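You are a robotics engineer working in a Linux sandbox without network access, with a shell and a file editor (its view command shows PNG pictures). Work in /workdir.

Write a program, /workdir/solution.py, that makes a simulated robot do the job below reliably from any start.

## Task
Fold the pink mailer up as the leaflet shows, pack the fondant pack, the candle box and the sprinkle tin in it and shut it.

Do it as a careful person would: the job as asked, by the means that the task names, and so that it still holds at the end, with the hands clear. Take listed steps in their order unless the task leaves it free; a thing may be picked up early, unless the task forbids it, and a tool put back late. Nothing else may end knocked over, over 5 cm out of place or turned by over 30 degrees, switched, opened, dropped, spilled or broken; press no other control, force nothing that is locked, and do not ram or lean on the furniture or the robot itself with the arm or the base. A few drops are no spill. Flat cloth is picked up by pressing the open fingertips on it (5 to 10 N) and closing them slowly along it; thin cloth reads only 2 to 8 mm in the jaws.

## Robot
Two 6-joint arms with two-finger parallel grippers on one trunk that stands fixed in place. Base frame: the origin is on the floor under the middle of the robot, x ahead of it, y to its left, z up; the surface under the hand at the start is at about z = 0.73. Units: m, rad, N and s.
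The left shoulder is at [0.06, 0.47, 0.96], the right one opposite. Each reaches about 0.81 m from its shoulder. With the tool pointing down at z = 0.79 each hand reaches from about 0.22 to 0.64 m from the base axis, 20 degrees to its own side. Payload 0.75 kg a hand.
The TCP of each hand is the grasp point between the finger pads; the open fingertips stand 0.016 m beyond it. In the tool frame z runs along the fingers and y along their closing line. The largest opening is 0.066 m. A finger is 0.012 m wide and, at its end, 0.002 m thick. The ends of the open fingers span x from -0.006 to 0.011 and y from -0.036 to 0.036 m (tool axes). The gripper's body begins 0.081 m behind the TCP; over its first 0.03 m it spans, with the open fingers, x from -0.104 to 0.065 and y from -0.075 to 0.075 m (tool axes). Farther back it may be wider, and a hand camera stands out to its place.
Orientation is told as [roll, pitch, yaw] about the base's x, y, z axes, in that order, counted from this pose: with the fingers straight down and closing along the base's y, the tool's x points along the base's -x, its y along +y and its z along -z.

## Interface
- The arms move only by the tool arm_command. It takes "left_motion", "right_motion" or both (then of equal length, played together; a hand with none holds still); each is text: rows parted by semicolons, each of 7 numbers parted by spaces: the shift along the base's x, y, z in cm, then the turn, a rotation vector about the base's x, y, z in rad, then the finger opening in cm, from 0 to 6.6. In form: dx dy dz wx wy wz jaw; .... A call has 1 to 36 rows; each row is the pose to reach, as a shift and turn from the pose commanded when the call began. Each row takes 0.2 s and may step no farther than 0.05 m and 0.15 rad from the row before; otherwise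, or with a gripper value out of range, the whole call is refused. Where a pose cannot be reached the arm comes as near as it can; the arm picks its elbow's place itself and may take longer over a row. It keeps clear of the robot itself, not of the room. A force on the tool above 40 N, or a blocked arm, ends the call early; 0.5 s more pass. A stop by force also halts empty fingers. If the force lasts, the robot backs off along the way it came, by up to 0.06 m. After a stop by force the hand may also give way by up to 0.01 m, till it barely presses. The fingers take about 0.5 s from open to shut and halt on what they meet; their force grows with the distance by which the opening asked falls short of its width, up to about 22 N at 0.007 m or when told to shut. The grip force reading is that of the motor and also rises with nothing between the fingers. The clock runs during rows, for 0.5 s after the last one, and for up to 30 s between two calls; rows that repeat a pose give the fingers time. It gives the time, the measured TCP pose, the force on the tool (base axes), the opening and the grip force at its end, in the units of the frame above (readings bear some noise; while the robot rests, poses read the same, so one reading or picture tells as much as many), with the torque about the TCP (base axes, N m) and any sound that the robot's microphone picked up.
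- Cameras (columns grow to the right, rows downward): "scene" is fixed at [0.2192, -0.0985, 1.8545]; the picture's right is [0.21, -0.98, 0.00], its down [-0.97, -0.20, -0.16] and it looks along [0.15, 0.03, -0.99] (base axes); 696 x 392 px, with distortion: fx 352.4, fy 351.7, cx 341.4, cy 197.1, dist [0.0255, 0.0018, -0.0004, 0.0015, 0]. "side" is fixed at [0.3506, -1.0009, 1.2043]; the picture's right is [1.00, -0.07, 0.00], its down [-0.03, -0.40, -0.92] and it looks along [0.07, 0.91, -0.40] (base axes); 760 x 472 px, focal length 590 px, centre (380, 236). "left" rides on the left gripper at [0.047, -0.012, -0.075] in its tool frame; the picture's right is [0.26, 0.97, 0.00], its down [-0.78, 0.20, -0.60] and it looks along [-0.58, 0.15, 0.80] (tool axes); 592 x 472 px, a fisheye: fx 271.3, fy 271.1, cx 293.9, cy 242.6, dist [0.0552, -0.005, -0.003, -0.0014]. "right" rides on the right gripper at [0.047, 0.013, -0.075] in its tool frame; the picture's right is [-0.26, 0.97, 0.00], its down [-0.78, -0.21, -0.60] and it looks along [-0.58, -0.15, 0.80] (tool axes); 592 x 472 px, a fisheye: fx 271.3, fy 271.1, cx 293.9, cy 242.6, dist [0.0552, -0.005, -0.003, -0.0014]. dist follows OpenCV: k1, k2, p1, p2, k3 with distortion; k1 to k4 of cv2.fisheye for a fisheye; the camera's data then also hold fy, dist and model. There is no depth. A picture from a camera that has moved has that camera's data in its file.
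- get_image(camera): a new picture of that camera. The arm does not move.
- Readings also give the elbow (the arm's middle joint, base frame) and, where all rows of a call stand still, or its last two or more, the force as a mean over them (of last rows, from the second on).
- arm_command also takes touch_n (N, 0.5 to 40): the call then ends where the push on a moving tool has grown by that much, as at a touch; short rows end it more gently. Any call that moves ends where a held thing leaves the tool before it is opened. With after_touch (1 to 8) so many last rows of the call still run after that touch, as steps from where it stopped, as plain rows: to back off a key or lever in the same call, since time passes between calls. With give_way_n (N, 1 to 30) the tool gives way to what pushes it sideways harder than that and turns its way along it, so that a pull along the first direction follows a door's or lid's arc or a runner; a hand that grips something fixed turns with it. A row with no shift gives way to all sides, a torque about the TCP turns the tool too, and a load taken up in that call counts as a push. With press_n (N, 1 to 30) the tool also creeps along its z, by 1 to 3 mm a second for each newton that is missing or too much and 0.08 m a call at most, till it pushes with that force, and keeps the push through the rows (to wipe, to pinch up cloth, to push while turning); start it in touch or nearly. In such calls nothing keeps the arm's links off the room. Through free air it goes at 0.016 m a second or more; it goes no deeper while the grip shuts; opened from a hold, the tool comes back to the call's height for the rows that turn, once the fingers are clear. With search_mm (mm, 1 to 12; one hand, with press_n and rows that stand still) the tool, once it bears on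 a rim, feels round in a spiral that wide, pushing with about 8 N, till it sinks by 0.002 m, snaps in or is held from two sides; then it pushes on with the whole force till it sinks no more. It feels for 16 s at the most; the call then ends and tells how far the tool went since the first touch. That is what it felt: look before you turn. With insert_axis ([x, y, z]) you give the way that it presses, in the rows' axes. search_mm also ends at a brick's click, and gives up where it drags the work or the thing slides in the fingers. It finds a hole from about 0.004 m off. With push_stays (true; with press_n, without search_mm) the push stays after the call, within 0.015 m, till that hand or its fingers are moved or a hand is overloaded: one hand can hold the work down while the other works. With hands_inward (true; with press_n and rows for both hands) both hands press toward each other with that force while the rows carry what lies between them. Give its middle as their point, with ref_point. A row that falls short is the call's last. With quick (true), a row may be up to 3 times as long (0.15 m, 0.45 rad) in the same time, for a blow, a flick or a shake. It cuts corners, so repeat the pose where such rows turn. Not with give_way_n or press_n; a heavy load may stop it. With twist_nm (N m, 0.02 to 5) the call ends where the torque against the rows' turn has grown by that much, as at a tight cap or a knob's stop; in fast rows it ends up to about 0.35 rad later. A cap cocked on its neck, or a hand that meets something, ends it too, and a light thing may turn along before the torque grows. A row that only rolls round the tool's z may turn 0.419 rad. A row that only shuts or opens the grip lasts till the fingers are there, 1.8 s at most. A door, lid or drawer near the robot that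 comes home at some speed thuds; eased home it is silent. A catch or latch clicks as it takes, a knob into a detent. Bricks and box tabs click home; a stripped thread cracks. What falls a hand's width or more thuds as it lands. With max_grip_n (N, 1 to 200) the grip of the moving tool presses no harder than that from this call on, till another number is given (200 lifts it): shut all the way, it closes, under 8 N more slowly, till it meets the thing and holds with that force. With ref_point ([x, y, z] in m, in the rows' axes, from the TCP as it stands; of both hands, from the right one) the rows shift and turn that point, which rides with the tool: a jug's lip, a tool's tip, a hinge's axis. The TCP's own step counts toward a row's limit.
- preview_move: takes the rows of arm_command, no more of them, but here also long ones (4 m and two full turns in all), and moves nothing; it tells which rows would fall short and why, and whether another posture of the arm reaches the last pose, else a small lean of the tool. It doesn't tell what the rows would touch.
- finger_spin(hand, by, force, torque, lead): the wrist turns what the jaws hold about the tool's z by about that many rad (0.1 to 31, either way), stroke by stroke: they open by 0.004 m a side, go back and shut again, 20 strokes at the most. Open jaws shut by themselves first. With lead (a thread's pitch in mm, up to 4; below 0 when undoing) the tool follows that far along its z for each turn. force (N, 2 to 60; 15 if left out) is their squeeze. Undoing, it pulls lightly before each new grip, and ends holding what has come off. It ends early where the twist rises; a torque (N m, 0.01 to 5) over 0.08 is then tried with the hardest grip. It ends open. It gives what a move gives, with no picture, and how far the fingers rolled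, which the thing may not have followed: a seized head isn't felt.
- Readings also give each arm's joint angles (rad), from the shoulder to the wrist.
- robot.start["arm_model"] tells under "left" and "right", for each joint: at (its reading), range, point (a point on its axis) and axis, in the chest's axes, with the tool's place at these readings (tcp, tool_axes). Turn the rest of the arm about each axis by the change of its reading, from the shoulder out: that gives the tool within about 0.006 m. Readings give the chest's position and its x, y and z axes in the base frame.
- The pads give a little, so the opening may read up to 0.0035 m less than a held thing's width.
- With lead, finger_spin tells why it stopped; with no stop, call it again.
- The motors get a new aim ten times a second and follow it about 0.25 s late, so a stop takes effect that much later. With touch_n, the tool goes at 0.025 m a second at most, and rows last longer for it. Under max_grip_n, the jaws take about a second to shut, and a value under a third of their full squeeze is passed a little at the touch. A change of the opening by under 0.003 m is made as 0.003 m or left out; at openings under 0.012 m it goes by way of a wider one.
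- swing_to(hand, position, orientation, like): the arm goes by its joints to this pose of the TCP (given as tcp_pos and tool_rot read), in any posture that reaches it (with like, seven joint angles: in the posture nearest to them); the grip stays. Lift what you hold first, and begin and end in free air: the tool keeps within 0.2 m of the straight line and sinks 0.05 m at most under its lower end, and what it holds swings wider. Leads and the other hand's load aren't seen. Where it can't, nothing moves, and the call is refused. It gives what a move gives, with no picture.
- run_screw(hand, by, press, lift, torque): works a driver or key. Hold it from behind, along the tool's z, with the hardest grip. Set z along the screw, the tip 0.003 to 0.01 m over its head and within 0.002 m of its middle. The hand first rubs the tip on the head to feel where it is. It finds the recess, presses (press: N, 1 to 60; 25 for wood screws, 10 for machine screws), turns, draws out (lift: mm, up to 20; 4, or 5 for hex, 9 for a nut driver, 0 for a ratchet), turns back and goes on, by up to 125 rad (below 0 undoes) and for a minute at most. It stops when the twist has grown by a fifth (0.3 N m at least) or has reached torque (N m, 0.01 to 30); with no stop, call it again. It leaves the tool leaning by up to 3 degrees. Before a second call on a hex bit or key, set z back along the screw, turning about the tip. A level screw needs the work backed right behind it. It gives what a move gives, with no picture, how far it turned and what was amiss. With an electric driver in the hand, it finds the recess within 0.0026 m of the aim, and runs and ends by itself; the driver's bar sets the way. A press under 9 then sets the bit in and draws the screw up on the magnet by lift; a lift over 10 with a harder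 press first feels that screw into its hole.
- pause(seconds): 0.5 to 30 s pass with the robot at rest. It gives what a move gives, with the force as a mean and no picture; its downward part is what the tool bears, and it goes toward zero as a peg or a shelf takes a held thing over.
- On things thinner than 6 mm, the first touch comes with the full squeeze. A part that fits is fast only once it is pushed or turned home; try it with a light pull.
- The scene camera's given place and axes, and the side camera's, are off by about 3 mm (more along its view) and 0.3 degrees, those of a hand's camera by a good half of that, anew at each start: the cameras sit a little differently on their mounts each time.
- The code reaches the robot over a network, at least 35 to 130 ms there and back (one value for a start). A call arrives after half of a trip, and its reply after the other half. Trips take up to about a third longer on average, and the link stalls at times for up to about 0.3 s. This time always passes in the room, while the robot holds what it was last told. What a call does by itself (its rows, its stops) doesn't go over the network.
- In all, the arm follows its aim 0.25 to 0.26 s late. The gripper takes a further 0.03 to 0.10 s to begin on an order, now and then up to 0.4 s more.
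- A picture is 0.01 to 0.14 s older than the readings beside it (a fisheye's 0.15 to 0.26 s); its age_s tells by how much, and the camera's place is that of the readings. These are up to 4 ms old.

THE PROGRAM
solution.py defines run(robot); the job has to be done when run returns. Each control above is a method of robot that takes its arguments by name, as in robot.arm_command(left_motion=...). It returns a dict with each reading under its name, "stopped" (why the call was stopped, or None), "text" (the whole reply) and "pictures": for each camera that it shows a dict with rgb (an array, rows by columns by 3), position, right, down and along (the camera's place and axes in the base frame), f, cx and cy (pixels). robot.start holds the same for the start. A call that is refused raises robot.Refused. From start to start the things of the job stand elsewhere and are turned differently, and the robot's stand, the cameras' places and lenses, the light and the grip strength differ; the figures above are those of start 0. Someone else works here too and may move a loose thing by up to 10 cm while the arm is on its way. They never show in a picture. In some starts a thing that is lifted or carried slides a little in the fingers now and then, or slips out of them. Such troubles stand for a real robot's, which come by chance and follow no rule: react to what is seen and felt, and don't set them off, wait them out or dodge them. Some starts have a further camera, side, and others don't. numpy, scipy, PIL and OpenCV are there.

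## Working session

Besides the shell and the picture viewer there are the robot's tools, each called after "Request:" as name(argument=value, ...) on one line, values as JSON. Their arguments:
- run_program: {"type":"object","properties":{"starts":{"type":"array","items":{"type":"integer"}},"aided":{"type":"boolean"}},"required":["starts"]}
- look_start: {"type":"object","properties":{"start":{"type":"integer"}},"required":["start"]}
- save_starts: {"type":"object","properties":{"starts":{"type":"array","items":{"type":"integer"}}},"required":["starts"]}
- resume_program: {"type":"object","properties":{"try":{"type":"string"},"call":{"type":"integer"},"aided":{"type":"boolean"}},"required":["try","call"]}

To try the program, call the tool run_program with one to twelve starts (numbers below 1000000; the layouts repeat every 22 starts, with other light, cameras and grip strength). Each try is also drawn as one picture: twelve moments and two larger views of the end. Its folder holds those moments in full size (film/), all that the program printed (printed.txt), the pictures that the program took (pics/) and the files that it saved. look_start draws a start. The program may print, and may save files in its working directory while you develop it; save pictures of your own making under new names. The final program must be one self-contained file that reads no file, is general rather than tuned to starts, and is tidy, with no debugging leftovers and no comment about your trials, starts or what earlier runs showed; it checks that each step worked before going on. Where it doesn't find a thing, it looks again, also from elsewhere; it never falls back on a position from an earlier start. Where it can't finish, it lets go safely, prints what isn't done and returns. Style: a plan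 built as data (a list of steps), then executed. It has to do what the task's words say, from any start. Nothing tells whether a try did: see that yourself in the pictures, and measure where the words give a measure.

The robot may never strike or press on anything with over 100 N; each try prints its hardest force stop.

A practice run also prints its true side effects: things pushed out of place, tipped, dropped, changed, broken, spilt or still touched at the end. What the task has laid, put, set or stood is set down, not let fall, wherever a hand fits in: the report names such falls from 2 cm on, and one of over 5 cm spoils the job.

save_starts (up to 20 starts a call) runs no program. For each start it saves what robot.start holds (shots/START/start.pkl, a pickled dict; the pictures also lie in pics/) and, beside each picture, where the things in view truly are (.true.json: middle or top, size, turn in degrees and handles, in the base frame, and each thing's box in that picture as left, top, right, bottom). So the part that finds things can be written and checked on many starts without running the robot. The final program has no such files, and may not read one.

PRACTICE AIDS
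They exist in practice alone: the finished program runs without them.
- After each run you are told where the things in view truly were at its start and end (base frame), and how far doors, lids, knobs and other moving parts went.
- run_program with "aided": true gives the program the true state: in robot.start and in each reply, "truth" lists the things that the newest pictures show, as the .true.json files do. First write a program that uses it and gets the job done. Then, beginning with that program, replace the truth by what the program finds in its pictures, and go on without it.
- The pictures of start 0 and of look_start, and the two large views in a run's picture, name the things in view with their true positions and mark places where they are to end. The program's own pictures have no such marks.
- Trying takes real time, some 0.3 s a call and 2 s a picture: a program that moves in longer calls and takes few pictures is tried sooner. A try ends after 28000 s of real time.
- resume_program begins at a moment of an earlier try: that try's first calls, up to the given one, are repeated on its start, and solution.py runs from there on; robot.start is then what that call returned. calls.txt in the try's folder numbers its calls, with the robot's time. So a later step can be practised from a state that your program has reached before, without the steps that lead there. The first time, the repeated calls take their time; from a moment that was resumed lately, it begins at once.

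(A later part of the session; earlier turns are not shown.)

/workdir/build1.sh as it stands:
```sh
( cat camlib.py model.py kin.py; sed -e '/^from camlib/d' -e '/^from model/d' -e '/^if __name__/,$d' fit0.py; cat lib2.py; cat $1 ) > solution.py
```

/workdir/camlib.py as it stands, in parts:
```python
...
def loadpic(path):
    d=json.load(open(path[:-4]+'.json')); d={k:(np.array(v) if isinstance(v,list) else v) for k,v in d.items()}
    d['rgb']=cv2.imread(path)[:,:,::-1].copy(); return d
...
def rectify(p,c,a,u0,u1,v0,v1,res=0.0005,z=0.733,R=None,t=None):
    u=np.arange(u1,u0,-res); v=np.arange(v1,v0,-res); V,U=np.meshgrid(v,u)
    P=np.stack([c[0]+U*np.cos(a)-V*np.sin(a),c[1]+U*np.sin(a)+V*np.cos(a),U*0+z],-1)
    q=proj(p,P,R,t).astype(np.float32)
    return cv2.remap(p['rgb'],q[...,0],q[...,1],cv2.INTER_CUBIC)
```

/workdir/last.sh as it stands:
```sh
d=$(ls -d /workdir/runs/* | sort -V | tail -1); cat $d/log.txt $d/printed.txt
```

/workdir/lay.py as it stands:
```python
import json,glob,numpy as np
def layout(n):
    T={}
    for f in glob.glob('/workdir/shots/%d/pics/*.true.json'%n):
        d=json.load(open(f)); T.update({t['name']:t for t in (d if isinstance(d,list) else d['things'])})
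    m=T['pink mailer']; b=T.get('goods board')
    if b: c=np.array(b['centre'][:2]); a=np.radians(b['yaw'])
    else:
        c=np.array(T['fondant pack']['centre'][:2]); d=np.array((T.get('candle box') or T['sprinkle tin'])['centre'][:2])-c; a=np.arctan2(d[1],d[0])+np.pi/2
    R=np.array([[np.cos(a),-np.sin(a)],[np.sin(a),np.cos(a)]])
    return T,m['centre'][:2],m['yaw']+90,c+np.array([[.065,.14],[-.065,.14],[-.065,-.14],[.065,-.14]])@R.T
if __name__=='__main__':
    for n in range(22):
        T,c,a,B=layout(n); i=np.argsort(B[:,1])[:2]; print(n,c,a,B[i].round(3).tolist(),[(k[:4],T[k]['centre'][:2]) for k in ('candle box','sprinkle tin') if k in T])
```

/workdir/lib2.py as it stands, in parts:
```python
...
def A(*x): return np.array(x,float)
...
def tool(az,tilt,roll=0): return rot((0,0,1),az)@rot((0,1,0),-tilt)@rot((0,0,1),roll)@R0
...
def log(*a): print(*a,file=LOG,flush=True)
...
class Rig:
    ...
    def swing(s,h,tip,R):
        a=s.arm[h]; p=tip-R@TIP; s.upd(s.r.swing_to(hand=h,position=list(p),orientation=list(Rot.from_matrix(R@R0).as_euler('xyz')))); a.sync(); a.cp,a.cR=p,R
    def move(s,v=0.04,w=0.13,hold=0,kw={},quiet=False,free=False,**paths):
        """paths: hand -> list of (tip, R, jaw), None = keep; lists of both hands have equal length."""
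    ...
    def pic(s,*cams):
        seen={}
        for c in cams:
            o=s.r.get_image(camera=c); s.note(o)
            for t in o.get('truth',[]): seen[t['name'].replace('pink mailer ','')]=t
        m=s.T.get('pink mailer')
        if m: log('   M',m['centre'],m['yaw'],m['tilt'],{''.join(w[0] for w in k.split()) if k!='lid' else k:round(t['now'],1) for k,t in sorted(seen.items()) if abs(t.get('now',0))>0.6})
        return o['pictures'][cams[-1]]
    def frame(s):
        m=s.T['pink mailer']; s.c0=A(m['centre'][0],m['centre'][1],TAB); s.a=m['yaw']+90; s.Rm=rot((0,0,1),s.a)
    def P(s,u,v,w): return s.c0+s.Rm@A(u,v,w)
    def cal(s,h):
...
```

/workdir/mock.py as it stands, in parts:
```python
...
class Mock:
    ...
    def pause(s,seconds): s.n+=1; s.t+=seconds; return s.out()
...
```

View /workdir/start0/pics/000_side.png

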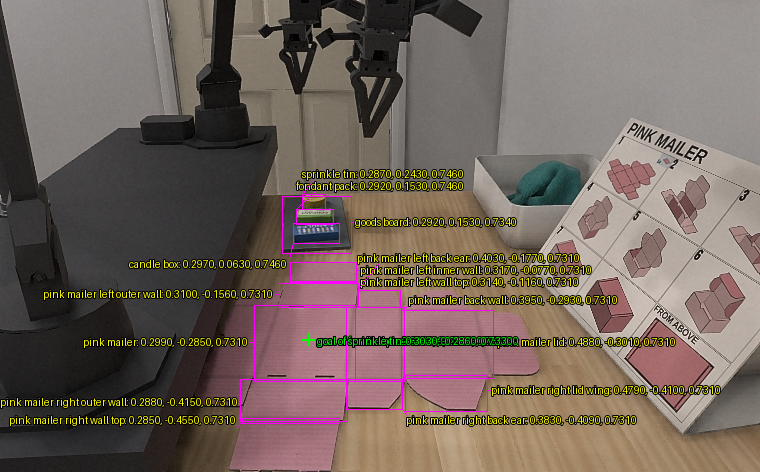

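View /workdir/start0/pics/000_scene.png

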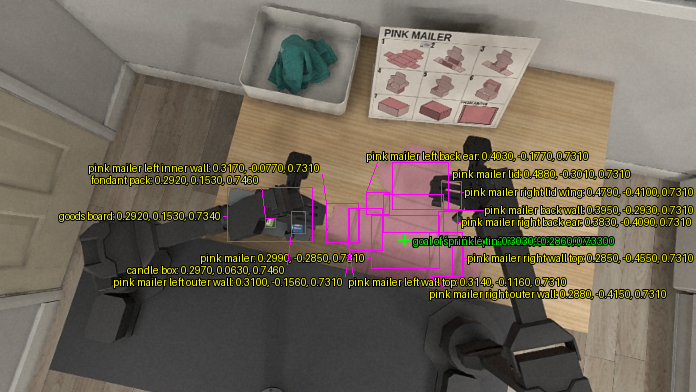

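```bash
cd /workdir && ls runs && sed -n '/^def run/,$p' runs/015*/solution.py && cat runs/015*/log.txt | cut -c1-170 | head -70; cat shots/2/pics/000_side.true.json | python3 -c "
import json,sys
d=json.load(sys.stdin); d=d if isinstance(d,list) else d['things']
for t in d[:40]: print({k:v for k,v in t.items() if k!='box'})" | cut -c1-330
```

```text
003_start0
004_start0
005_start2
006_start15
007_start15
008_start15
009_start2
010_start2
011_start2
012_start2
013_start2
014_start2
015_start2
016_start2
017_start2
018_start2
019_start2
020_start2
021_start2
022_start2
def run(robot):
    g=Rig(robot); g.pic('side'); g.frame(); V=lambda *f:g.Rm@A(*f); O=A(0,0,0)
    g.swing('left',g.P(0,0.26,0.14),tool(g.a-90,0,90)); g.swing('right',g.P(0.02,-0.06,0.14),tool(0,0))
    g.move(right=[(g.P(0.02,-0.06,0.08),)],hold=2,free=True,quiet=True); g.cal('right')
    g.move(right=[(g.P(0.02,-0.06,0.02),None,0)],free=True,quiet=True); g.move(right=[(g.P(0.02,-0.06,0.003),),(None,None,None,V(0,0,-12))],v=0.008)
    R=tool(g.a-90,10,90); y=R[:,1]*np.sign(R[2,1])*0.034; F=lambda *q:g.P(*q)+y
    g.move(left=[(F(0,0.26,0.06),R)],hold=2,free=True,quiet=True); g.cal('left')
    g.move(left=[(F(0,0.255,0.012),)],hold=2,free=True,quiet=True)
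    g.move(left=[(F(0,0.25,0.0),)],v=0.004,hold=2)
    g.move(left=[(F(0,0.2445,0.0),None,None,V(0,-6,0))],v=0.003,hold=2)
    arc=lambda t,r=0.0715:(0,0.173+r*math.cos(t*D),0.0015+r*math.sin(t*D))
    rad=lambda t,f:V(0,-f*math.cos(t*D),-f*math.sin(t*D))
    for T in ((5,15),(30,45),(60,75,90)):
        g.move(left=[(F(*arc(t)),None,None,rad(t,6)) for t in T],v=0.004,hold=1); g.pic('side')
    g.move(left=[(F(0,0.173,0.09),None,None,O),(F(0,0.26,0.09),)],v=0.02,hold=2,quiet=True); g.pic('side')
    for tt,dw in ((110,0),(110,10),(130,0),(150,0),(175,0),(175,10)):
        log('TO',tt,dw)
        g.move(left=[(g.P(0,0.25,0.10),tool(g.a-90,0,90),0),(g.P(0,0.24,0.04),)],quiet=True)
        g.move(left=[(g.P(*arc(t,0.06))+V(0,0.004,0.002),) for t in list(range(70,tt,15))+[tt]],v=0.015,hold=1); g.pic('side')
        if dw: robot.pause(seconds=dw)
        g.move(left=[(g.P(*arc(t,0.065))+V(0,0.004,0.002),) for t in range(tt,60,-20)]+[(g.P(0,0.25,0.06),)],v=0.02,hold=1,quiet=True); g.pic('side')
    robot.pause(seconds=30); g.pic('side')
   M [0.278, -0.087, 0.731] -104.0 0 {}
   cal right 201 [ 1.4 -6.5  3.3] [-1.1  1.3 -3.9] uvw [ 20.8 -64.7  82.4]
  7.6 r uvw [ 21.2 -59.    5.5] err [1.2 1.  2.5] F [-0.4 -1.1 28.7] gap 0.0
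   cal left 151 [-2.1  1.3  2. ] [0.5 0.8 0. ] uvw [ -4.5 226.8  67.1]
 12.1 l uvw [  0.6 217.3   7.3] err [0.6 0.8 1.4] F [-7.4 10.2  7.5] gap 0.0659
 13.5 l uvw [  0.1 210.6   7.2] err [ 0.1 -0.4  1.3] F [-5.5 14.6  5.3] gap 0.0659
 15.4 l uvw [ -0.1 209.6  22.6] err [-0.1  1.  -3.3] F [ 4.4  3.5 -5.9] gap 0.0659
   M [0.279, -0.087, 0.731] -104.0 0 {'liw': 3.8, 'low': 2.1, 'lwt': 3.8}
 18.3 l uvw [  0.1 195.2  53.5] err [ 0.1  5.2 -4.5] F [ 0.2  7.4 -2.3] gap 0.0659
   M [0.279, -0.087, 0.731] -104.0 0 {'liw': 18.9, 'lwt': 19.3}
 22.1 l uvw [ -0.9 138.1  79.7] err [-0.9 -1.4  0.8] F [-5.2  8.5 13.6] gap 0.0657
   M [0.279, -0.087, 0.731] -104.0 0 {'liw': 88.1, 'lwt': 4.1}
   M [0.279, -0.087, 0.731] -104.0 0 {'liw': 42.5, 'lwt': 6.1}
TO 110 0
 28.5 l uvw [  1.4 157.3  59.8] err [ 1.4  0.8 -0.1] F [-4.7 10.3  3.7] gap 0.0
   M [0.279, -0.087, 0.731] -104.0 0 {'liw': 94.5, 'lwt': 14.4}
   M [0.279, -0.087, 0.731] -104.0 0 {'liw': 47.0, 'lwt': 6.6}
TO 110 10
 34.7 l uvw [  1.2 158.7  58.5] err [ 1.2  2.2 -1.4] F [-5.6 10.8  2.5] gap 0.0
   M [0.279, -0.087, 0.731] -104.0 0 {'liw': 94.5, 'lwt': 14.0}
   M [0.279, -0.086, 0.731] -104.0 0 {'liw': 55.1, 'lwt': 6.7}
TO 130 0
 52.0 l uvw [  1.2 141.7  47.9] err [ 1.2  3.3 -1.6] F [-6.2 11.6  2.9] gap 0.0
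   M [0.279, -0.086, 0.731] -104.0 0 {'liw': 114.0, 'lwt': 14.3}
   M [0.279, -0.086, 0.731] -104.0 0 {'liw': 60.1, 'low': 0.7, 'lwt': 6.7}
TO 150 0
 59.8 l uvw [  1.9 127.7  32. ] err [ 1.9  2.6 -1.5] F [-4.6 11.4  4. ] gap 0.0
   M [0.279, -0.086, 0.731] -104.0 0 {'liw': 136.7, 'lwt': 14.3}
   M [0.279, -0.086, 0.731] -104.0 0 {'liw': 70.1, 'low': 0.7, 'lwt': 6.8}
TO 175 0
 68.5 l uvw [  1.9 120.1   7.3] err [ 1.9  2.9 -1.5] F [-4.9 12.2  6.9] gap 0.0
   M [0.279, -0.086, 0.731] -104.0 0 {'liw': 154.1, 'lwt': 25.8}
   M [0.279, -0.086, 0.731] -104.0 0 {'liw': 82.0, 'lwt': 9.6}
TO 175 10
 77.8 l uvw [  2.1 119.3   7.2] err [ 2.1  2.1 -1.5] F [-6.1 13.8  7.4] gap 0.0
   M [0.279, -0.086, 0.731] -104.0 0 {'liw': 154.1, 'lwt': 25.9}
   M [0.279, -0.086, 0.731] -104.0 0 {'liw': 92.5, 'lwt': 12.6}
   M [0.279, -0.086, 0.731] -104.0 0 {'liw': 92.5, 'lwt': 12.5}
{'name': 'pink mailer', 'centre': [0.278, -0.087, 0.731], 'size': [0.186, 0.118, 0.003], 'yaw': -104.0, 'tilt': 0, 'foot_top_z': [0.73, 0.733]}
{'name': 'fondant pack', 'centre': [0.436, 0.239, 0.746], 'size': [0.075, 0.046, 0.017], 'yaw': -142.0, 'tilt': 0, 'foot_top_z': [0.738, 0.755]}
{'name': 'pink mailer inside', 'top': [0.282, -0.088, 0.733], 'size': [0.142, 0.091], 'yaw': -104.0}
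{'name': 'candle box', 'centre': [0.498, 0.173, 0.746], 'size': [0.085, 0.045, 0.017], 'yaw': -133.0, 'tilt': 0, 'foot_top_z': [0.738, 0.755]}
{'name': 'sprinkle tin', 'centre': [0.375, 0.305, 0.746], 'size': [0.05, 0.05, 0.017], 'yaw': -137.0, 'tilt': 0, 'foot_top_z': [0.738, 0.755]}
{'name': 'goods board', 'centre': [0.436, 0.239, 0.734], 'size': [0.13, 0.28, 0.008], 'yaw': -137.0, 'tilt': 0, 'foot_top_z': [0.73, 0.738]}
{'name': 'pink mailer left back ear', 'centre': [0.399, 0.003, 0.731], 'handles': [[0.4, 0.023, 0.731]], 'moves': 'turns', 'axis': [0.97, -0.25, 0.0], 'pivot': [0.394, -0.024, 0.731], 'now': 0.0, 'shut_open': [90.0, 0.0]}
{'name': 'pink mailer back wall', 'centre': [0.371, -0.111, 0.731], 'moves': 'turns', 'axis': [-0.25, -0.97, 0.0], 'pivot': [0.336, -0.102, 0.731], 'now': -0.0, 'shut_open': [90.0, 0.0]}
{'name': 'pink mailer left outer wall', 'centre': [0.311, 0.039, 0.731], 'moves': 'turns', 'axis': [0.97, -0.25, 0.0], 'pivot': [0.302, 0.004, 0.731], 'now': -0.0, 'shut_open': [90.0, 0.0]}
{'name': 'pink mailer left wall top', 'centre': [0.321, 0.078, 0.731], 'moves': 'turns', 'axis': [0.97, -0.25, 0.0], 'pivot': [0.32, 0.074, 0.731], 'now': 0.0, 'shut_open': [90.0, 0.0]}
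{'name': 'pink mailer left lid wing', 'centre': [0.489, -0.028, 0.731], 'handles': [[0.507, -0.003, 0.731]], 'moves': 'turns', 'axis': [0.97, -0.25, 0.0], 'pivot': [0.481, -0.054, 0.731], 'now': 0.0, 'shut_open': [90.0, 0.0]}
{'name': 'pink mailer lid', 'centre': [0.462, -0.134, 0.731], 'moves': 'turns', 'axis': [-0.25, -0.97, 0.0], 'pivot': [0.406, -0.12, 0.731], 'now': -0.0, 'shut_open': [90.0, 0.0]}
{'name': 'pink mailer left inner wall', 'centre': [0.33, 0.116, 0.731], 'handles': [[0.337, 0.143, 0.731]], 'moves': 'turns', 'axis': [0.97, -0.25, 0.0], 'pivot': [0.321, 0.081, 0.731], 'now': 0.0, 'shut_open': [90.0, 0.0]}
{'name': 'pink mailer left front ear', 'centre': [0.216, 0.049, 0.731], 'handles': [[0.225, 0.068, 0.731]], 'moves': 'turns', 'axis': [0.97, -0.25, 0.0], 'pivot': [0.208, 0.024, 0.731], 'now': -0.0, 'shut_open': [90.0, 0.0]}
{'name': 'pink mailer front wall', 'centre': [0.186, -0.063, 0.731], 'moves': 'turns', 'axis': [0.25, 0.97, 0.0], 'pivot': [0.221, -0.072, 0.731], 'now': 0.0, 'shut_open': [90.0, 0.0]}
{'name': 'pink mailer right back ear', 'centre': [0.341, -0.223, 0.731], 'handles': [[0.332, -0.242, 0.731]], 'moves': 'turns', 'axis': [-0.97, 0.25, 0.0], 'pivot': [0.349, -0.198, 0.731], 'now': 0.0, 'shut_open': [90.0, 0.0]}
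```

```bash
cd /workdir && cat > top.py <<'EOF'
from camlib import *
import sys
ims=[]
for n in map(int,sys.argv[1:]):
    p=loadpic('shots/%d/pics/000_scene.png'%n); res=0.004
    im=rectify(p,(0,0),0,0.0,1.0,-0.8,0.7,res=res,z=0.73)[:,:,::-1].copy()
    im=(255*(im/255.)**.75).astype(np.uint8)
    for y in (-.4,0,.2,.4): c=int((0.7-y)/res); im[::4,c]=(0,255,0)
    for x in (.2,.4,.6): r=int((1.0-x)/res); im[r,::4]=(0,255,0)
    cv2.putText(im,str(n),(3,14),0,0.5,(0,255,255),1); ims.append(im)
while len(ims)%4: ims.append(ims[0]*0)
cv2.imwrite('v/a.png',np.vstack([np.hstack(ims[k:k+4]) for k in range(0,len(ims),4)]))
EOF
python3 top.py $(seq 0 19); python3 - <<'EOF'
import sys; sys.path.insert(0,'/workdir')
from lay import *
names=set()
for n in range(22):
    T,c,a,B=layout(n); names|=set(T); b=T.get('goods board'); print(n,c,a,'board',B.mean(0).round(3),b and b['yaw'],'ymin %.3f'%B[:,1].min())
print([k for k in names if 'mailer' not in k])
EOF
```

```text
0 [0.299, -0.285] -5.0 board [0.292 0.153] -177.0 ymin 0.010
1 [0.335, -0.217] -28.0 board [0.411 0.199] 59.0 ymin 0.071
2 [0.278, -0.087] -14.0 board [0.436 0.239] -137.0 ymin 0.092
3 [0.361, -0.303] 7.0 board [0.397 0.067] None ymin -0.009
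4 [0.371, -0.265] 1.0 board [0.588 0.151] None ymin 0.000
5 [0.372, -0.189] -15.0 board [0.503 0.256] None ymin 0.102
6 [0.339, -0.312] 1.0 board [0.538 0.056] None ymin -0.087
7 [0.306, -0.347] -56.0 board [0.413 0.142] -45.0 ymin -0.003
8 [0.371, -0.272] -16.0 board [0.364 0.128] 95.0 ymin 0.051
9 [0.438, -0.268] -29.0 board [0.464 0.159] -155.0 ymin 0.005
10 [0.288, -0.285] 2.0 board [0.411 0.116] None ymin 0.001
11 [0.4, -0.264] -42.0 board [0.331 0.174] 114.0 ymin 0.058
12 [0.366, -0.311] 15.0 board [0.463 0.101] -107.0 ymin -0.002
13 [0.347, -0.303] 11.0 board [0.486 0.041] None ymin -0.113
14 [0.28, -0.275] 6.0 board [0.364 0.15 ] None ymin 0.012
15 [0.419, -0.211] -20.0 board [0.554 0.167] 16.0 ymin 0.015
16 [0.35, -0.341] -6.0 board [0.426 0.08 ] None ymin -0.049
17 [0.359, -0.189] -14.0 board [0.496 0.236] 129.0 ymin 0.097
18 [0.309, -0.138] 31.0 board [0.425 0.257] -146.0 ymin 0.105
19 [0.329, -0.326] -10.0 board [0.432 0.081] -125.0 ymin -0.053
20 [0.268, -0.295] 17.0 board [0.359 0.106] 88.0 ymin 0.036
21 [0.305, -0.291] 0.0 board [0.479 0.157] -32.0 ymin 0.004
['fondant pack', 'candle box', 'sprinkle tin', 'goods board']
```

View /workdir/v/a.png

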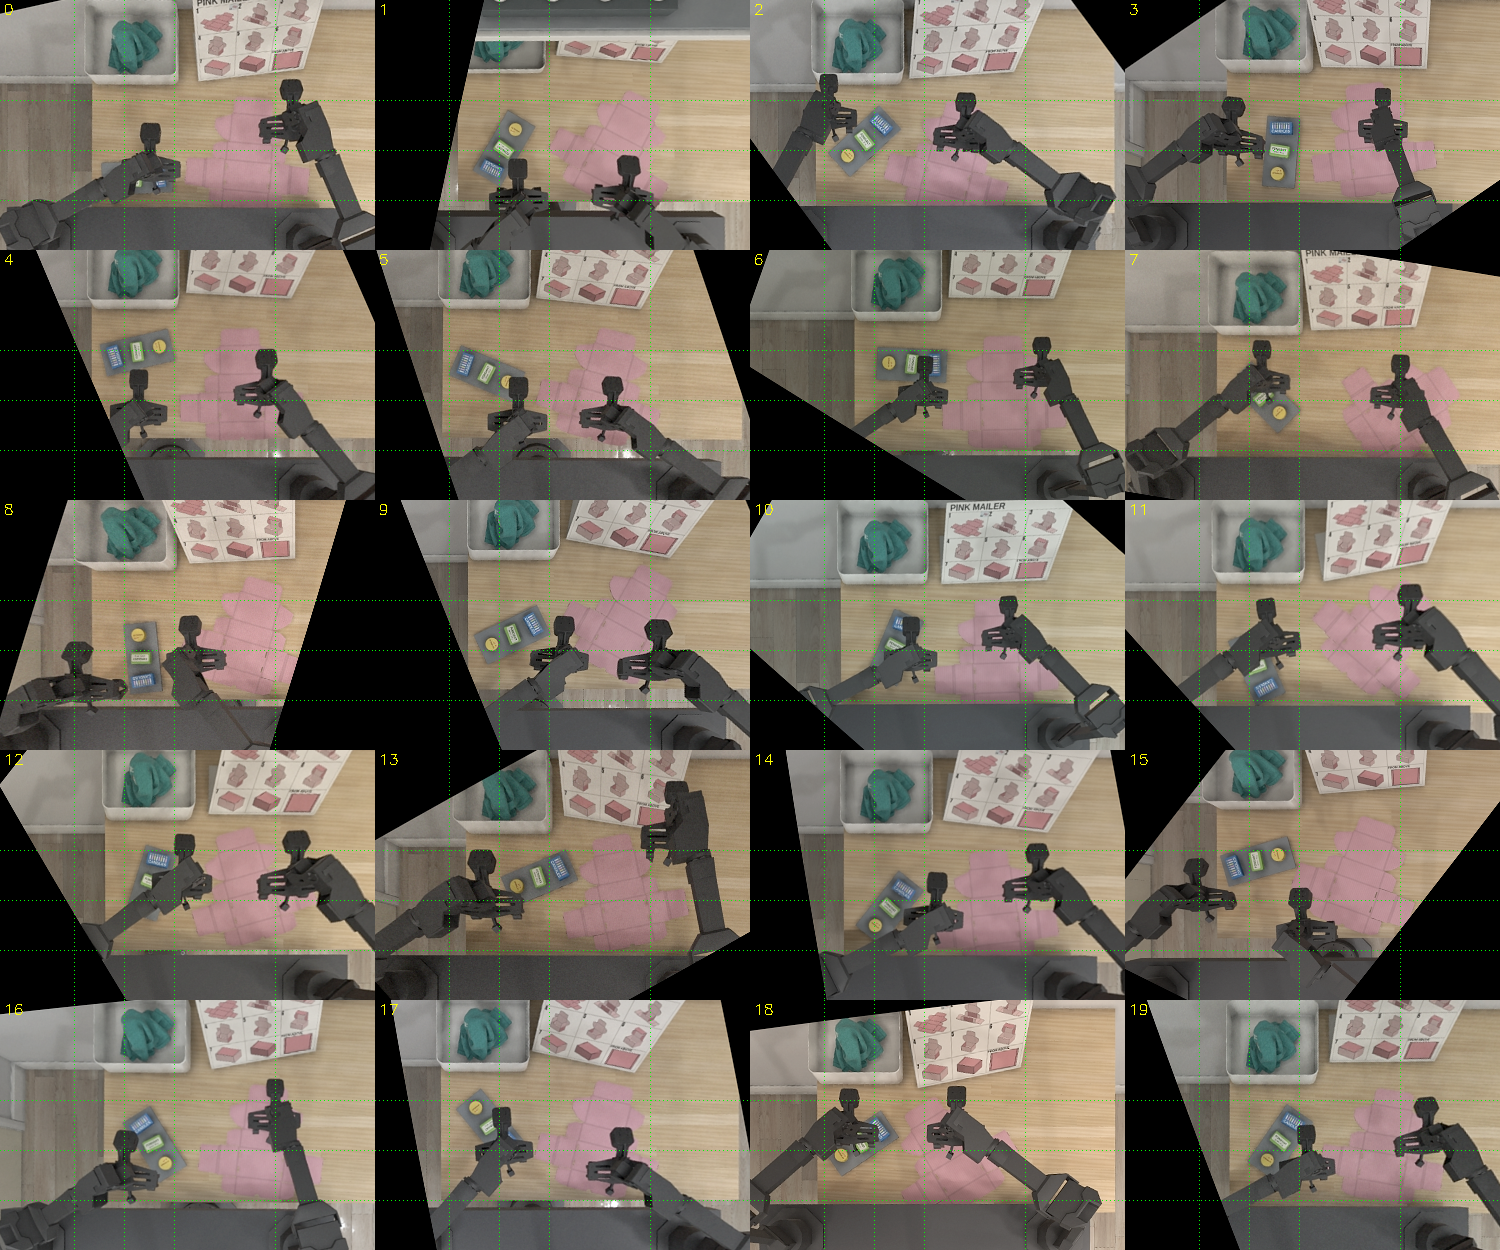

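```bash
cd /workdir
sed -n '1,/^def run/p' e.py | head -n -1 > ehead.py
cat ehead.py > e.py; cat >> e.py <<'EOF'
def run(robot):
    g=Rig(robot); g.pic('side'); g.frame(); V=lambda *f:g.Rm@A(*f); O=A(0,0,0)
    g.swing('left',g.P(0,0.26,0.14),tool(g.a-90,0,90)); g.swing('right',g.P(0.02,-0.06,0.14),tool(0,0))
    g.move(right=[(g.P(0.02,-0.06,0.08),)],hold=2,free=True,quiet=True); g.cal('right')
    g.move(right=[(g.P(0.02,-0.06,0.02),None,0)],free=True,quiet=True); g.move(right=[(g.P(0.02,-0.06,0.003),),(None,None,None,V(0,0,-12))],v=0.008)
    R=tool(g.a-90,10,90); y=R[:,1]*np.sign(R[2,1])*0.034; F=lambda *q:g.P(*q)+y; W=V(0,0,0)
    g.move(left=[(F(0,0.26,0.06),R)],hold=2,free=True,quiet=True); g.cal('left')
    g.move(left=[(F(0,0.255,0.012),)],hold=2,free=True,quiet=True)
    g.move(left=[(F(0,0.25,0.0),)],v=0.004,hold=2)
    g.move(left=[(F(0,0.2445,0.0),None,None,V(0,-6,0))],v=0.003,hold=2)
    arc=lambda t,r=0.0715:(0,0.173+r*math.cos(t*D),0.0015+r*math.sin(t*D))
    rad=lambda t,f:V(0,-f*math.cos(t*D),-f*math.sin(t*D))
    g.move(left=[(F(*arc(t)),None,None,rad(t,6)) for t in (5,15,30,45,60,75,90)],v=0.004,hold=1); g.pic('side')
    g.move(left=[(F(0,0.173,0.09),None,None,O),(F(0,0.26,0.09),)],v=0.02,hold=2,quiet=True); g.pic('side')
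    def fwd(tt,dw):
        log('TO',tt,dw)
        g.move(left=[(g.P(0,0.26,0.10),tool(g.a-90,0,90),0),(g.P(0,0.255,0.03),)],quiet=True)
        g.move(left=[(g.P(*arc(t,0.06))+V(0,0.004,0.002),) for t in list(range(55,tt,15))+[tt]],v=0.015,hold=1,quiet=True); g.pic('side')
        for k in range(dw): robot.pause(seconds=30)
        g.pic('side')
        g.move(left=[(g.P(*arc(t,0.065))+V(0,0.004,0.002),) for t in range(tt,50,-20)]+[(g.P(0,0.25,0.06),)],v=0.02,hold=1,quiet=True); g.pic('side')
    def back(tt,dw):
        log('BACK',tt,dw)
        g.move(left=[(g.P(0,0.25,0.10),),(g.P(0,0.15,0.10),),(g.P(0,0.15,0.05),)],quiet=True)
        g.move(left=[(g.P(*arc(t,0.06))+V(0,-0.003,0.003),) for t in list(range(105,tt,-15))+[tt]],v=0.015,hold=1); g.pic('side')
        if dw: robot.pause(seconds=dw)
        g.move(left=[(g.P(*arc(t,0.06))+V(0,-0.003,0.003),) for t in range(tt,125,20)]+[(g.P(0,0.14,0.1),)],v=0.02,hold=1,quiet=True); g.pic('side')
    fwd(125,0); fwd(125,1); fwd(125,2); fwd(125,6)
    back(50,0); back(25,0); back(0,0); back(0,10); fwd(125,0); fwd(125,1)
EOF
sh build1.sh e.py && python3 mock.py 2
```

```text
Traceback (most recent call last):
  File "/workdir/mock.py", line 67, in <module>
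    m=Mock(int(sys.argv[1])); runpy.run_path('solution.py')['run'](m); print('mock time',round(m.t),'calls',m.n)
                              ~~~~~~~~~~~~~~^^^^^^^^^^^^^^^
  File "solution.py", line 239
    def run(robot):
IndentationError: expected an indented block after 'for' statement on line 238
```

Request:
run_program(starts=[2], aided=true)

```text
start 2: the program crashed; ended at 0 s after 0 calls; force stops 0; side effects: none; picture: runs/023_start2/film.png
truly, at the start (base frame, m): pink mailer middle [0.278, -0.087, 0.731], turned -104.0 degrees; fondant pack middle [0.436, 0.239, 0.746], turned -142.0 degrees; pink mailer inside top [0.282, -0.088, 0.733], turned -104.0 degrees; candle box middle [0.498, 0.173, 0.746], turned -133.0 degrees; sprinkle tin middle [0.375, 0.305, 0.746], turned -137.0 degrees; goods board middle [0.436, 0.239, 0.734], turned -137.0 degrees; pink mailer left back ear middle [0.399, 0.003, 0.731], turned to 0.0 degrees (shut 90.0, open 0.0); pink mailer back wall middle [0.371, -0.111, 0.731], turned to -0.0 degrees (shut 90.0, open 0.0); pink mailer left outer wall middle [0.311, 0.039, 0.731], turned to -0.0 degrees (shut 90.0, open 0.0); pink mailer left wall top middle [0.321, 0.078, 0.731], turned to 0.0 degrees (shut 90.0, open 0.0); pink mailer left lid wing middle [0.489, -0.028, 0.731], turned to 0.0 degrees (shut 90.0, open 0.0); pink mailer lid middle [0.462, -0.134, 0.731], turned to -0.0 degrees (shut 90.0, open 0.0); pink mailer left inner wall middle [0.33, 0.116, 0.731], turned to 0.0 degrees (shut 90.0, open 0.0); pink mailer left front ear middle [0.216, 0.049, 0.731], turned to -0.0 degrees (shut 90.0, open 0.0); pink mailer front wall middle [0.186, -0.063, 0.731], turned to 0.0 degrees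 (shut 90.0, open 0.0); pink mailer right back ear middle [0.341, -0.223, 0.731], turned to 0.0 degrees (shut 90.0, open 0.0)
truly, at the end (base frame, m): pink mailer middle [0.278, -0.087, 0.731], turned -104.0 degrees; fondant pack middle [0.436, 0.239, 0.746], turned -142.0 degrees; pink mailer inside top [0.282, -0.088, 0.733], turned -104.0 degrees; candle box middle [0.498, 0.173, 0.746], turned -133.0 degrees; sprinkle tin middle [0.375, 0.305, 0.746], turned -137.0 degrees; goods board middle [0.436, 0.239, 0.734], turned -137.0 degrees; pink mailer left back ear middle [0.399, 0.003, 0.731], turned to 0.0 degrees (shut 90.0, open 0.0); pink mailer back wall middle [0.371, -0.111, 0.731], turned to -0.0 degrees (shut 90.0, open 0.0); pink mailer left outer wall middle [0.311, 0.039, 0.731], turned to -0.0 degrees (shut 90.0, open 0.0); pink mailer left wall top middle [0.321, 0.078, 0.731], turned to 0.0 degrees (shut 90.0, open 0.0); pink mailer left lid wing middle [0.489, -0.028, 0.731], turned to 0.0 degrees (shut 90.0, open 0.0); pink mailer lid middle [0.462, -0.134, 0.731], turned to -0.0 degrees (shut 90.0, open 0.0); pink mailer left inner wall middle [0.33, 0.116, 0.731], turned to 0.0 degrees (shut 90.0, open 0.0); pink mailer left front ear middle [0.216, 0.049, 0.731], turned to -0.0 degrees (shut 90.0, open 0.0); pink mailer front wall middle [0.186, -0.063, 0.731], turned to 0.0 degrees (shut 90.0, open 0.0); pink mailer right back ear middle [0.341, -0.223, 0.731], turned to 0.0 degrees (shut 90.0, open 0.0)
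truly, parts that move: pink mailer left back ear turns from 90 (shut) to 0 (open) degrees: 0 at the start, 0 to 0 on the way, 0 at the end; pink mailer back wall turns from 90 (shut) to 0 (open) degrees: -0 at the start, -0 to -0 on the way, -0 at the end; pink mailer left outer wall turns from 90 (shut) to 0 (open) degrees: -0 at the start, -0 to -0 on the way, -0 at the end; pink mailer left wall top turns from 90 (shut) to 0 (open) degrees: 0 at the start, 0 to 0 on the way, 0 at the end; pink mailer left lid wing turns from 90 (shut) to 0 (open) degrees: 0 at the start, 0 to 0 on the way, 0 at the end; pink mailer lid turns from 90 (shut) to 0 (open) degrees: -0 at the start, -0 to -0 on the way, -0 at the end; pink mailer left inner wall turns from 90 (shut) to 0 (open) degrees: 0 at the start, 0 to 0 on the way, 0 at the end; pink mailer left front ear turns from 90 (shut) to 0 (open) degrees: -0 at the start, -0 to -0 on the way, -0 at the end
Traceback (most recent call last):
  File "solution.py", line 239
    def run(robot):
IndentationError: expected an indented block after 'for' statement on line 238
```

```bash
cd /workdir && sh last.sh | sed 's/M \[[^]]*\] -[0-9.]* 0//' | cut -c1-150
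```

```text
Traceback (most recent call last):
  File "solution.py", line 239
    def run(robot):
IndentationError: expected an indented block after 'for' statement on line 238cat: /workdir/runs/023_start2/log.txt: No such file or directory
```

```bash
cd /workdir && n=$(wc -l < ehead.py) && tail -n +$((n+1)) e.py > e2.py && mv e2.py e.py && rm ehead.py && head -2 e.py && sh build1.sh e.py && python3 mock.py 2
```

```text
def run(robot):
    g=Rig(robot); g.pic('side'); g.frame(); V=lambda *f:g.Rm@A(*f); O=A(0,0,0)
mock time 415 calls 83
```

Request:
run_program(starts=[2], aided=true)

```text
start 2: the program ran to its end; ended at 421 s after 83 calls; force stops 0; side effects: kit box is still touched; picture: runs/024_start2/film.png
truly, at the start (base frame, m): pink mailer middle [0.278, -0.087, 0.731], turned -104.0 degrees; fondant pack middle [0.436, 0.239, 0.746], turned -142.0 degrees; pink mailer inside top [0.282, -0.088, 0.733], turned -104.0 degrees; candle box middle [0.498, 0.173, 0.746], turned -133.0 degrees; sprinkle tin middle [0.375, 0.305, 0.746], turned -137.0 degrees; goods board middle [0.436, 0.239, 0.734], turned -137.0 degrees; pink mailer left back ear middle [0.399, 0.003, 0.731], turned to 0.0 degrees (shut 90.0, open 0.0); pink mailer back wall middle [0.371, -0.111, 0.731], turned to -0.0 degrees (shut 90.0, open 0.0); pink mailer left outer wall middle [0.311, 0.039, 0.731], turned to -0.0 degrees (shut 90.0, open 0.0); pink mailer left wall top middle [0.321, 0.078, 0.731], turned to 0.0 degrees (shut 90.0, open 0.0); pink mailer left lid wing middle [0.489, -0.028, 0.731], turned to 0.0 degrees (shut 90.0, open 0.0); pink mailer lid middle [0.462, -0.134, 0.731], turned to -0.0 degrees (shut 90.0, open 0.0); pink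 mailer left inner wall middle [0.33, 0.116, 0.731], turned to 0.0 degrees (shut 90.0, open 0.0); pink mailer left front ear middle [0.216, 0.049, 0.731], turned to -0.0 degrees (shut 90.0, open 0.0); pink mailer front wall middle [0.186, -0.063, 0.731], turned to 0.0 degrees (shut 90.0, open 0.0); pink mailer right back ear middle [0.341, -0.223, 0.731], turned to 0.0 degrees (shut 90.0, open 0.0)
truly, at the end (base frame, m): pink mailer middle [0.279, -0.086, 0.731], turned -104.0 degrees; fondant pack middle [0.436, 0.239, 0.746], turned -142.0 degrees; pink mailer inside top [0.283, -0.087, 0.733], turned -104.0 degrees; candle box middle [0.498, 0.173, 0.746], turned -133.0 degrees; sprinkle tin middle [0.375, 0.305, 0.746], turned -137.0 degrees; pink mailer left inner wall middle [0.33, 0.115, 0.744], turned to 15.8 degrees (shut 90.0, open 0.0); pink mailer right outer wall middle [0.247, -0.212, 0.731], turned to 0.0 degrees (shut 90.0, open 0.0); pink mailer back wall middle [0.372, -0.109, 0.731], turned to 0.0 degrees (shut 90.0, open 0.0); pink mailer right back ear middle [0.342, -0.222, 0.731], turned to 0.0 degrees (shut 90.0, open 0.0); pink mailer left wall top middle [0.321, 0.079, 0.732], turned to 3.1 degrees (shut 90.0, open 0.0); pink mailer right wall top middle [0.237, -0.25, 0.732], turned to -0.0 degrees (shut 90.0, open 0.0); pink mailer front wall middle [0.187, -0.062, 0.732], turned to -0.0 degrees (shut 90.0, open 0.0); pink mailer right front ear middle [0.159, -0.175, 0.731], turned to 0.0 degrees (shut 90.0, open 0.0); pink mailer left outer wall middle [0.311, 0.04, 0.731], turned to -0.0 degrees (shut 90.0, open 0.0); goods board middle [0.436, 0.239, 0.734], turned -137.0 degrees; pink mailer right inner wall middle [0.228, -0.288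, 0.732], turned to 0.0 degrees (shut 90.0, open 0.0)
truly, parts that move: pink mailer left back ear turns from 90 (shut) to 0 (open) degrees: 0 at the start, 0 to 0 on the way, 0 at the end; pink mailer back wall turns from 90 (shut) to 0 (open) degrees: -0 at the start, -0 to -0 on the way, 0 at the end; pink mailer left outer wall turns from 90 (shut) to 0 (open) degrees: -0 at the start, -0 to 1.4 on the way, -0 at the end; pink mailer left wall top turns from 90 (shut) to 0 (open) degrees: 0 at the start, 0 to 14.8 on the way, 3.1 at the end; pink mailer left lid wing turns from 90 (shut) to 0 (open) degrees: 0 at the start, 0 to 0 on the way, 0 at the end; pink mailer lid turns from 90 (shut) to 0 (open) degrees: -0 at the start, -0 to -0 on the way, -0 at the end; pink mailer left inner wall turns from 90 (shut) to 0 (open) degrees: 0 at the start, -0.4 to 114.4 on the way, 15.8 at the end; pink mailer left front ear turns from 90 (shut) to 0 (open) degrees: -0 at the start, -0 to -0 on the way, -0 at the end
```

```bash
cd /workdir && sh last.sh | sed 's/M \[[^]]*\] -[0-9.]* 0//' | cut -c1-150
```

```text
    {}
   cal right 201 [ 1.4 -5.7  3.6] [-1.2  1.3 -3.9] uvw [ 21.3 -63.8  83.4]
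  7.5 r uvw [ 20.5 -57.9   5.7] err [0.5 2.1 2.7] F [-4.4 -7.6 26. ] gap 0.0
   cal left 144 [-2.6  1.5  1.5] [0.5 0.6 0. ] uvw [ -3.9 226.4  67.6]
 12.1 l uvw [  0.5 217.7   6.8] err [0.5 1.2 0.8] F [-6.8  8.6  8.1] gap 0.0659
 13.5 l uvw [ -0.4 210.6   6.6] err [-0.4 -0.4  0.7] F [-5.7 14.4  5.9] gap 0.0659
 20.4 l uvw [ -0.9 140.   78.4] err [-0.9  0.5 -0.5] F [-5.8  9.1 12.7] gap 0.0659
    {'liw': 86.6, 'lwt': 4.3}
    {'liw': 41.7, 'lwt': 5.5}
TO 125 0
    {'liw': 107.1, 'lwt': 14.8}
    {'liw': 107.1, 'lwt': 14.8}
    {'liw': 53.5, 'lwt': 6.2}
TO 125 1
    {'liw': 108.9, 'lwt': 13.4}
    {'liw': 111.1, 'low': 0.8, 'lwt': 13.4}
    {'liw': 65.2, 'low': 0.7, 'lwt': 6.2}
TO 125 2
    {'liw': 111.0, 'lwt': 12.0}
    {'liw': 114.0, 'low': 0.7, 'lwt': 12.2}
    {'liw': 67.0, 'low': 0.7, 'lwt': 6.2}
TO 125 6
    {'liw': 111.0, 'low': 1.2, 'lwt': 11.7}
    {'liw': 114.4, 'low': 0.8, 'lwt': 11.9}
    {'liw': 67.3, 'low': 0.7, 'lwt': 6.2}
BACK 50 0
332.4 l uvw [  1.  207.9  50. ] err [ 1.  -0.7 -0.5] F [ 6.1 -9.9 -6.2] gap 0.0
    {'liw': 48.6, 'lwt': 3.2}
    {'liw': 53.6, 'lwt': 3.2}
BACK 25 0
340.7 l uvw [  0.4 223.6  29.2] err [ 0.4 -0.8 -0.7] F [ 0.5 -1.9  4.9] gap 0.0
    {'liw': 26.6}
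    {'liw': 47.4, 'lwt': 3.2}
BACK 0 0
349.9 l uvw [  0.7 230.9   4.4] err [ 0.7  0.9 -0.1] F [-0.1 -1.5  3.1] gap 0.0
    {}
    {'liw': 21.0, 'lwt': 3.1}
BACK 0 10
359.9 l uvw [  1.1 229.9   5.3] err [ 1.1 -0.1  0.8] F [ 0.3 -1.3  3.9] gap 0.0
    {}
    {'liw': 15.8, 'lwt': 3.1}
TO 125 0
    {'liw': 15.8, 'lwt': 3.1}
    {'liw': 15.8, 'lwt': 3.1}
    {'liw': 15.8, 'lwt': 3.1}
TO 125 1
    {'liw': 15.8, 'lwt': 3.1}
    {'liw': 15.8, 'lwt': 3.1}
    {'liw': 15.8, 'lwt': 3.1}
```

```bash
cd /workdir
python3 - <<'EOF'
import cv2,glob,numpy as np
d='runs/022_start2/pics/'
f=sorted(glob.glob(d+'*side.png'))[-1]; g=sorted(glob.glob(d+'*right.png'))[-1]
a=cv2.imread(f); b=cv2.rotate(cv2.imread(g),cv2.ROTATE_180)
cv2.imwrite('v/a.png',np.hstack([a,b]))
EOF
```

```text
(no output)
```

View /workdir/v/a.png

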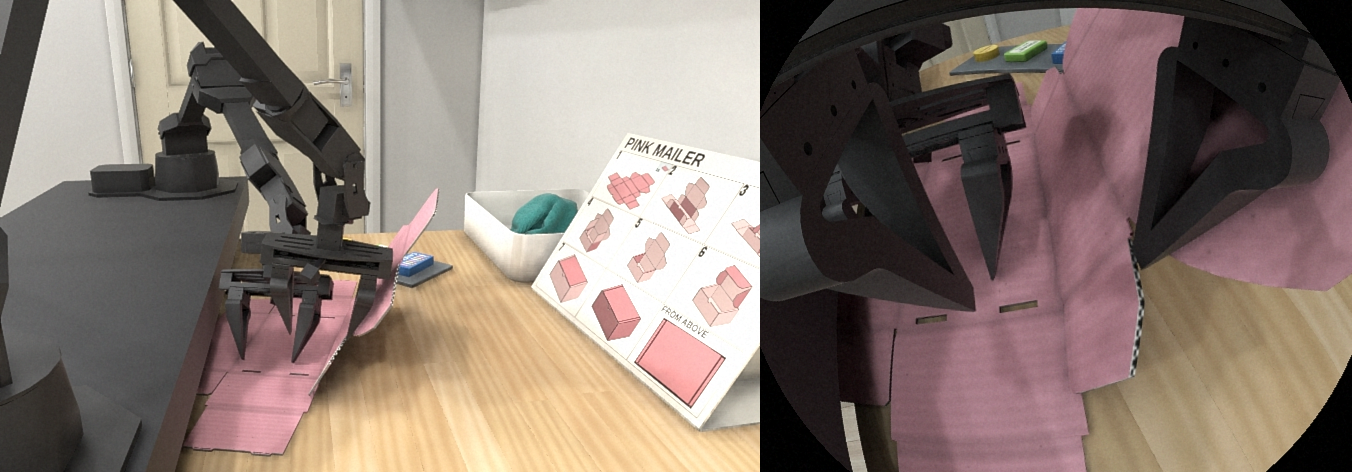

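```bash
cd /workdir
python3 - <<'EOF'
import sys,pickle; sys.path.insert(0,'/workdir')
from lay import *
print(set(tuple(layout(n)[0]['pink mailer']['foot_top_z']) for n in range(24)), set(tuple(layout(n)[0]['pink mailer']['size']) for n in range(24)))
for n in (0,5):
    s=pickle.load(open('shots/%d/start.pkl'%n,'rb')); print([k for k in s]); m=s['arm_model']['right']; print(m)
    print({c:{k:v for k,v in p.items() if k!='rgb'} for c,p in s['pictures'].items() if c in('scene','right')})
print([ (n,sorted(pickle.load(open('shots/%d/start.pkl'%n,'rb'))['pictures'])) for n in range(24) if 'side' not in pickle.load(open('shots/%d/start.pkl'%n,'rb'))['pictures']])
EOF
python3 - <<'EOF'
import cv2,glob,numpy as np
a=cv2.rotate(cv2.imread(sorted(glob.glob('runs/024_start2/pics/*left.png'))[-1]),cv2.ROTATE_180)
b=cv2.rotate(cv2.imread(sorted(glob.glob('runs/022_start2/pics/*right.png'))[2]),cv2.ROTATE_180)
cv2.imwrite('v/a.png',cv2.resize(np.hstack([a,b]),None,fx=1.3,fy=1.3,interpolation=cv2.INTER_CUBIC))
EOF
```

```text
{(0.73, 0.733)} {(0.186, 0.118, 0.003)}
['stopped', 'text', 'time_s', 'left_tcp_pos', 'left_tool_rot', 'left_ft_force', 'left_wrist_torque', 'left_finger_gap', 'left_finger_force', 'left_joint angles', 'left_elbow', 'right_tcp_pos', 'right_tool_rot', 'right_ft_force', 'right_wrist_torque', 'right_finger_gap', 'right_finger_force', 'right_joint angles', 'right_elbow', 'chest position', 'chest axes', 'pictures', 'arm_model']
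{'at': [0.43249, 0.01134, 0.0, 1.56661, -0.00052, 1.58336, 0.4283], 'range': [[-3.05433, 3.05433], [-1.81514, 1.22173], [0.0, 0.0], [0.03491, 3.10669], [-3.05433, 3.05433], [-1.8326, 2.19911], [-3.05433, 3.05433]], 'point': [[0.06, -0.47, -0.0481], [0.06, -0.47, 0.0], [0.06, -0.47, 0.0], [0.1172, -0.4436, 0.2993], [0.2988, -0.3598, 0.2978], [0.3895, -0.3179, 0.2971], [0.3877, -0.3188, 0.1924]], 'axis': [[0.0, 0.0, 1.0], [-0.4192, 0.9079, 0.0], [0.0, 0.0, 0.0], [-0.4192, 0.9079, 0.0], [0.9079, 0.4192, -0.0073], [-0.4192, 0.9079, -0.0005], [-0.0178, -0.0087, -0.9998]], 'slides': [False, False, False, False, False, False, False], 'tcp': [0.3861, -0.3196, 0.0974], 'tool_axes': [[-0.9999, -0.0033, 0.017], [-0.0035, 1.0, -0.0087], [-0.017, -0.0087, -0.9998]]}
{'scene': {'position': array([ 0.2192, -0.0985,  1.8545]), 'right': array([ 0.2065, -0.9784,  0.    ]), 'down': array([-0.9665, -0.204 , -0.1561]), 'along': array([ 0.1527,  0.0322, -0.9877]), 'f': 352.4, 'cx': 341.4, 'cy': 197.1, 'fy': 351.7, 'dist': array([ 0.0255,  0.0018, -0.0004,  0.0015,  0.    ]), 'model': 'radial', 'age_s': 0.075}, 'right': {'position': array([ 0.3393, -0.3068,  1.1334]), 'right': array([ 0.254 ,  0.9671, -0.0124]), 'down': array([ 0.7865, -0.199 ,  0.5847]), 'along': array([ 0.563 , -0.1582, -0.8112]), 'f': 271.3, 'cx': 293.9, 'cy': 242.6, 'fy': 271.1, 'dist': array([ 0.0552, -0.005 , -0.003 , -0.0014]), 'model': 'fisheye', 'age_s': 0.194}}
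['stopped', 'text', 'time_s', 'left_tcp_pos', 'left_tool_rot', 'left_ft_force', 'left_wrist_torque', 'left_finger_gap', 'left_finger_force', 'left_joint angles', 'left_elbow', 'right_tcp_pos', 'right_tool_rot', 'right_ft_force', 'right_wrist_torque', 'right_finger_gap', 'right_finger_force', 'right_joint angles', 'right_elbow', 'chest position', 'chest axes', 'pictures', 'arm_model']
{'at': [0.91682, 0.34715, 0.0, 1.37131, 0.0007, 1.44496, 0.91106], 'range': [[-3.05433, 3.05433], [-1.81514, 1.22173], [0.0, 0.0], [0.03491, 3.10669], [-3.05433, 3.05433], [-1.8326, 2.19911], [-3.05433, 3.05433]], 'point': [[0.06, -0.47, -0.0481], [0.06, -0.47, 0.0], [0.06, -0.47, 0.0], [0.1562, -0.3445, 0.2618], [0.2765, -0.1875, 0.2324], [0.3367, -0.109, 0.2177], [0.3352, -0.1108, 0.113]], 'axis': [[0.0, 0.0, 1.0], [-0.7937, 0.6083, 0.0], [0.0, 0.0, 0.0], [-0.7937, 0.6083, 0.0], [0.6017, 0.7851, -0.1472], [-0.7936, 0.6084, 0.0008], [-0.014, -0.0169, -0.9998]], 'slides': [False, False, False, False, False, False, False], 'tcp': [0.334, -0.1124, 0.018], 'tool_axes': [[-0.9999, -0.0048, 0.0132], [-0.005, 0.9998, -0.0169], [-0.0132, -0.0169, -0.9998]]}
{'scene': {'position': array([0.3555, 0.1434, 1.7978]), 'right': array([-0.9481, -0.3179,  0.    ]), 'down': array([-0.3119,  0.9302, -0.1935]), 'along': array([ 0.0615, -0.1835, -0.9811]), 'f': 362.0, 'cx': 341.4, 'cy': 197.1, 'fy': 361.2, 'dist': array([ 0.0255,  0.0018, -0.0004,  0.0015,  0.    ]), 'model': 'radial', 'age_s': 0.107}, 'right': {'position': array([ 0.2882, -0.0994,  1.0537]), 'right': array([ 0.2525,  0.9674, -0.0199]), 'down': array([ 0.7843, -0.1925,  0.5897]), 'along': array([ 0.5666, -0.1644, -0.8074]), 'f': 271.3, 'cx': 293.9, 'cy': 242.6, 'fy': 271.1, 'dist': array([ 0.0552, -0.005 , -0.003 , -0.0014]), 'model': 'fisheye',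 'age_s': 0.25}}
[]
```

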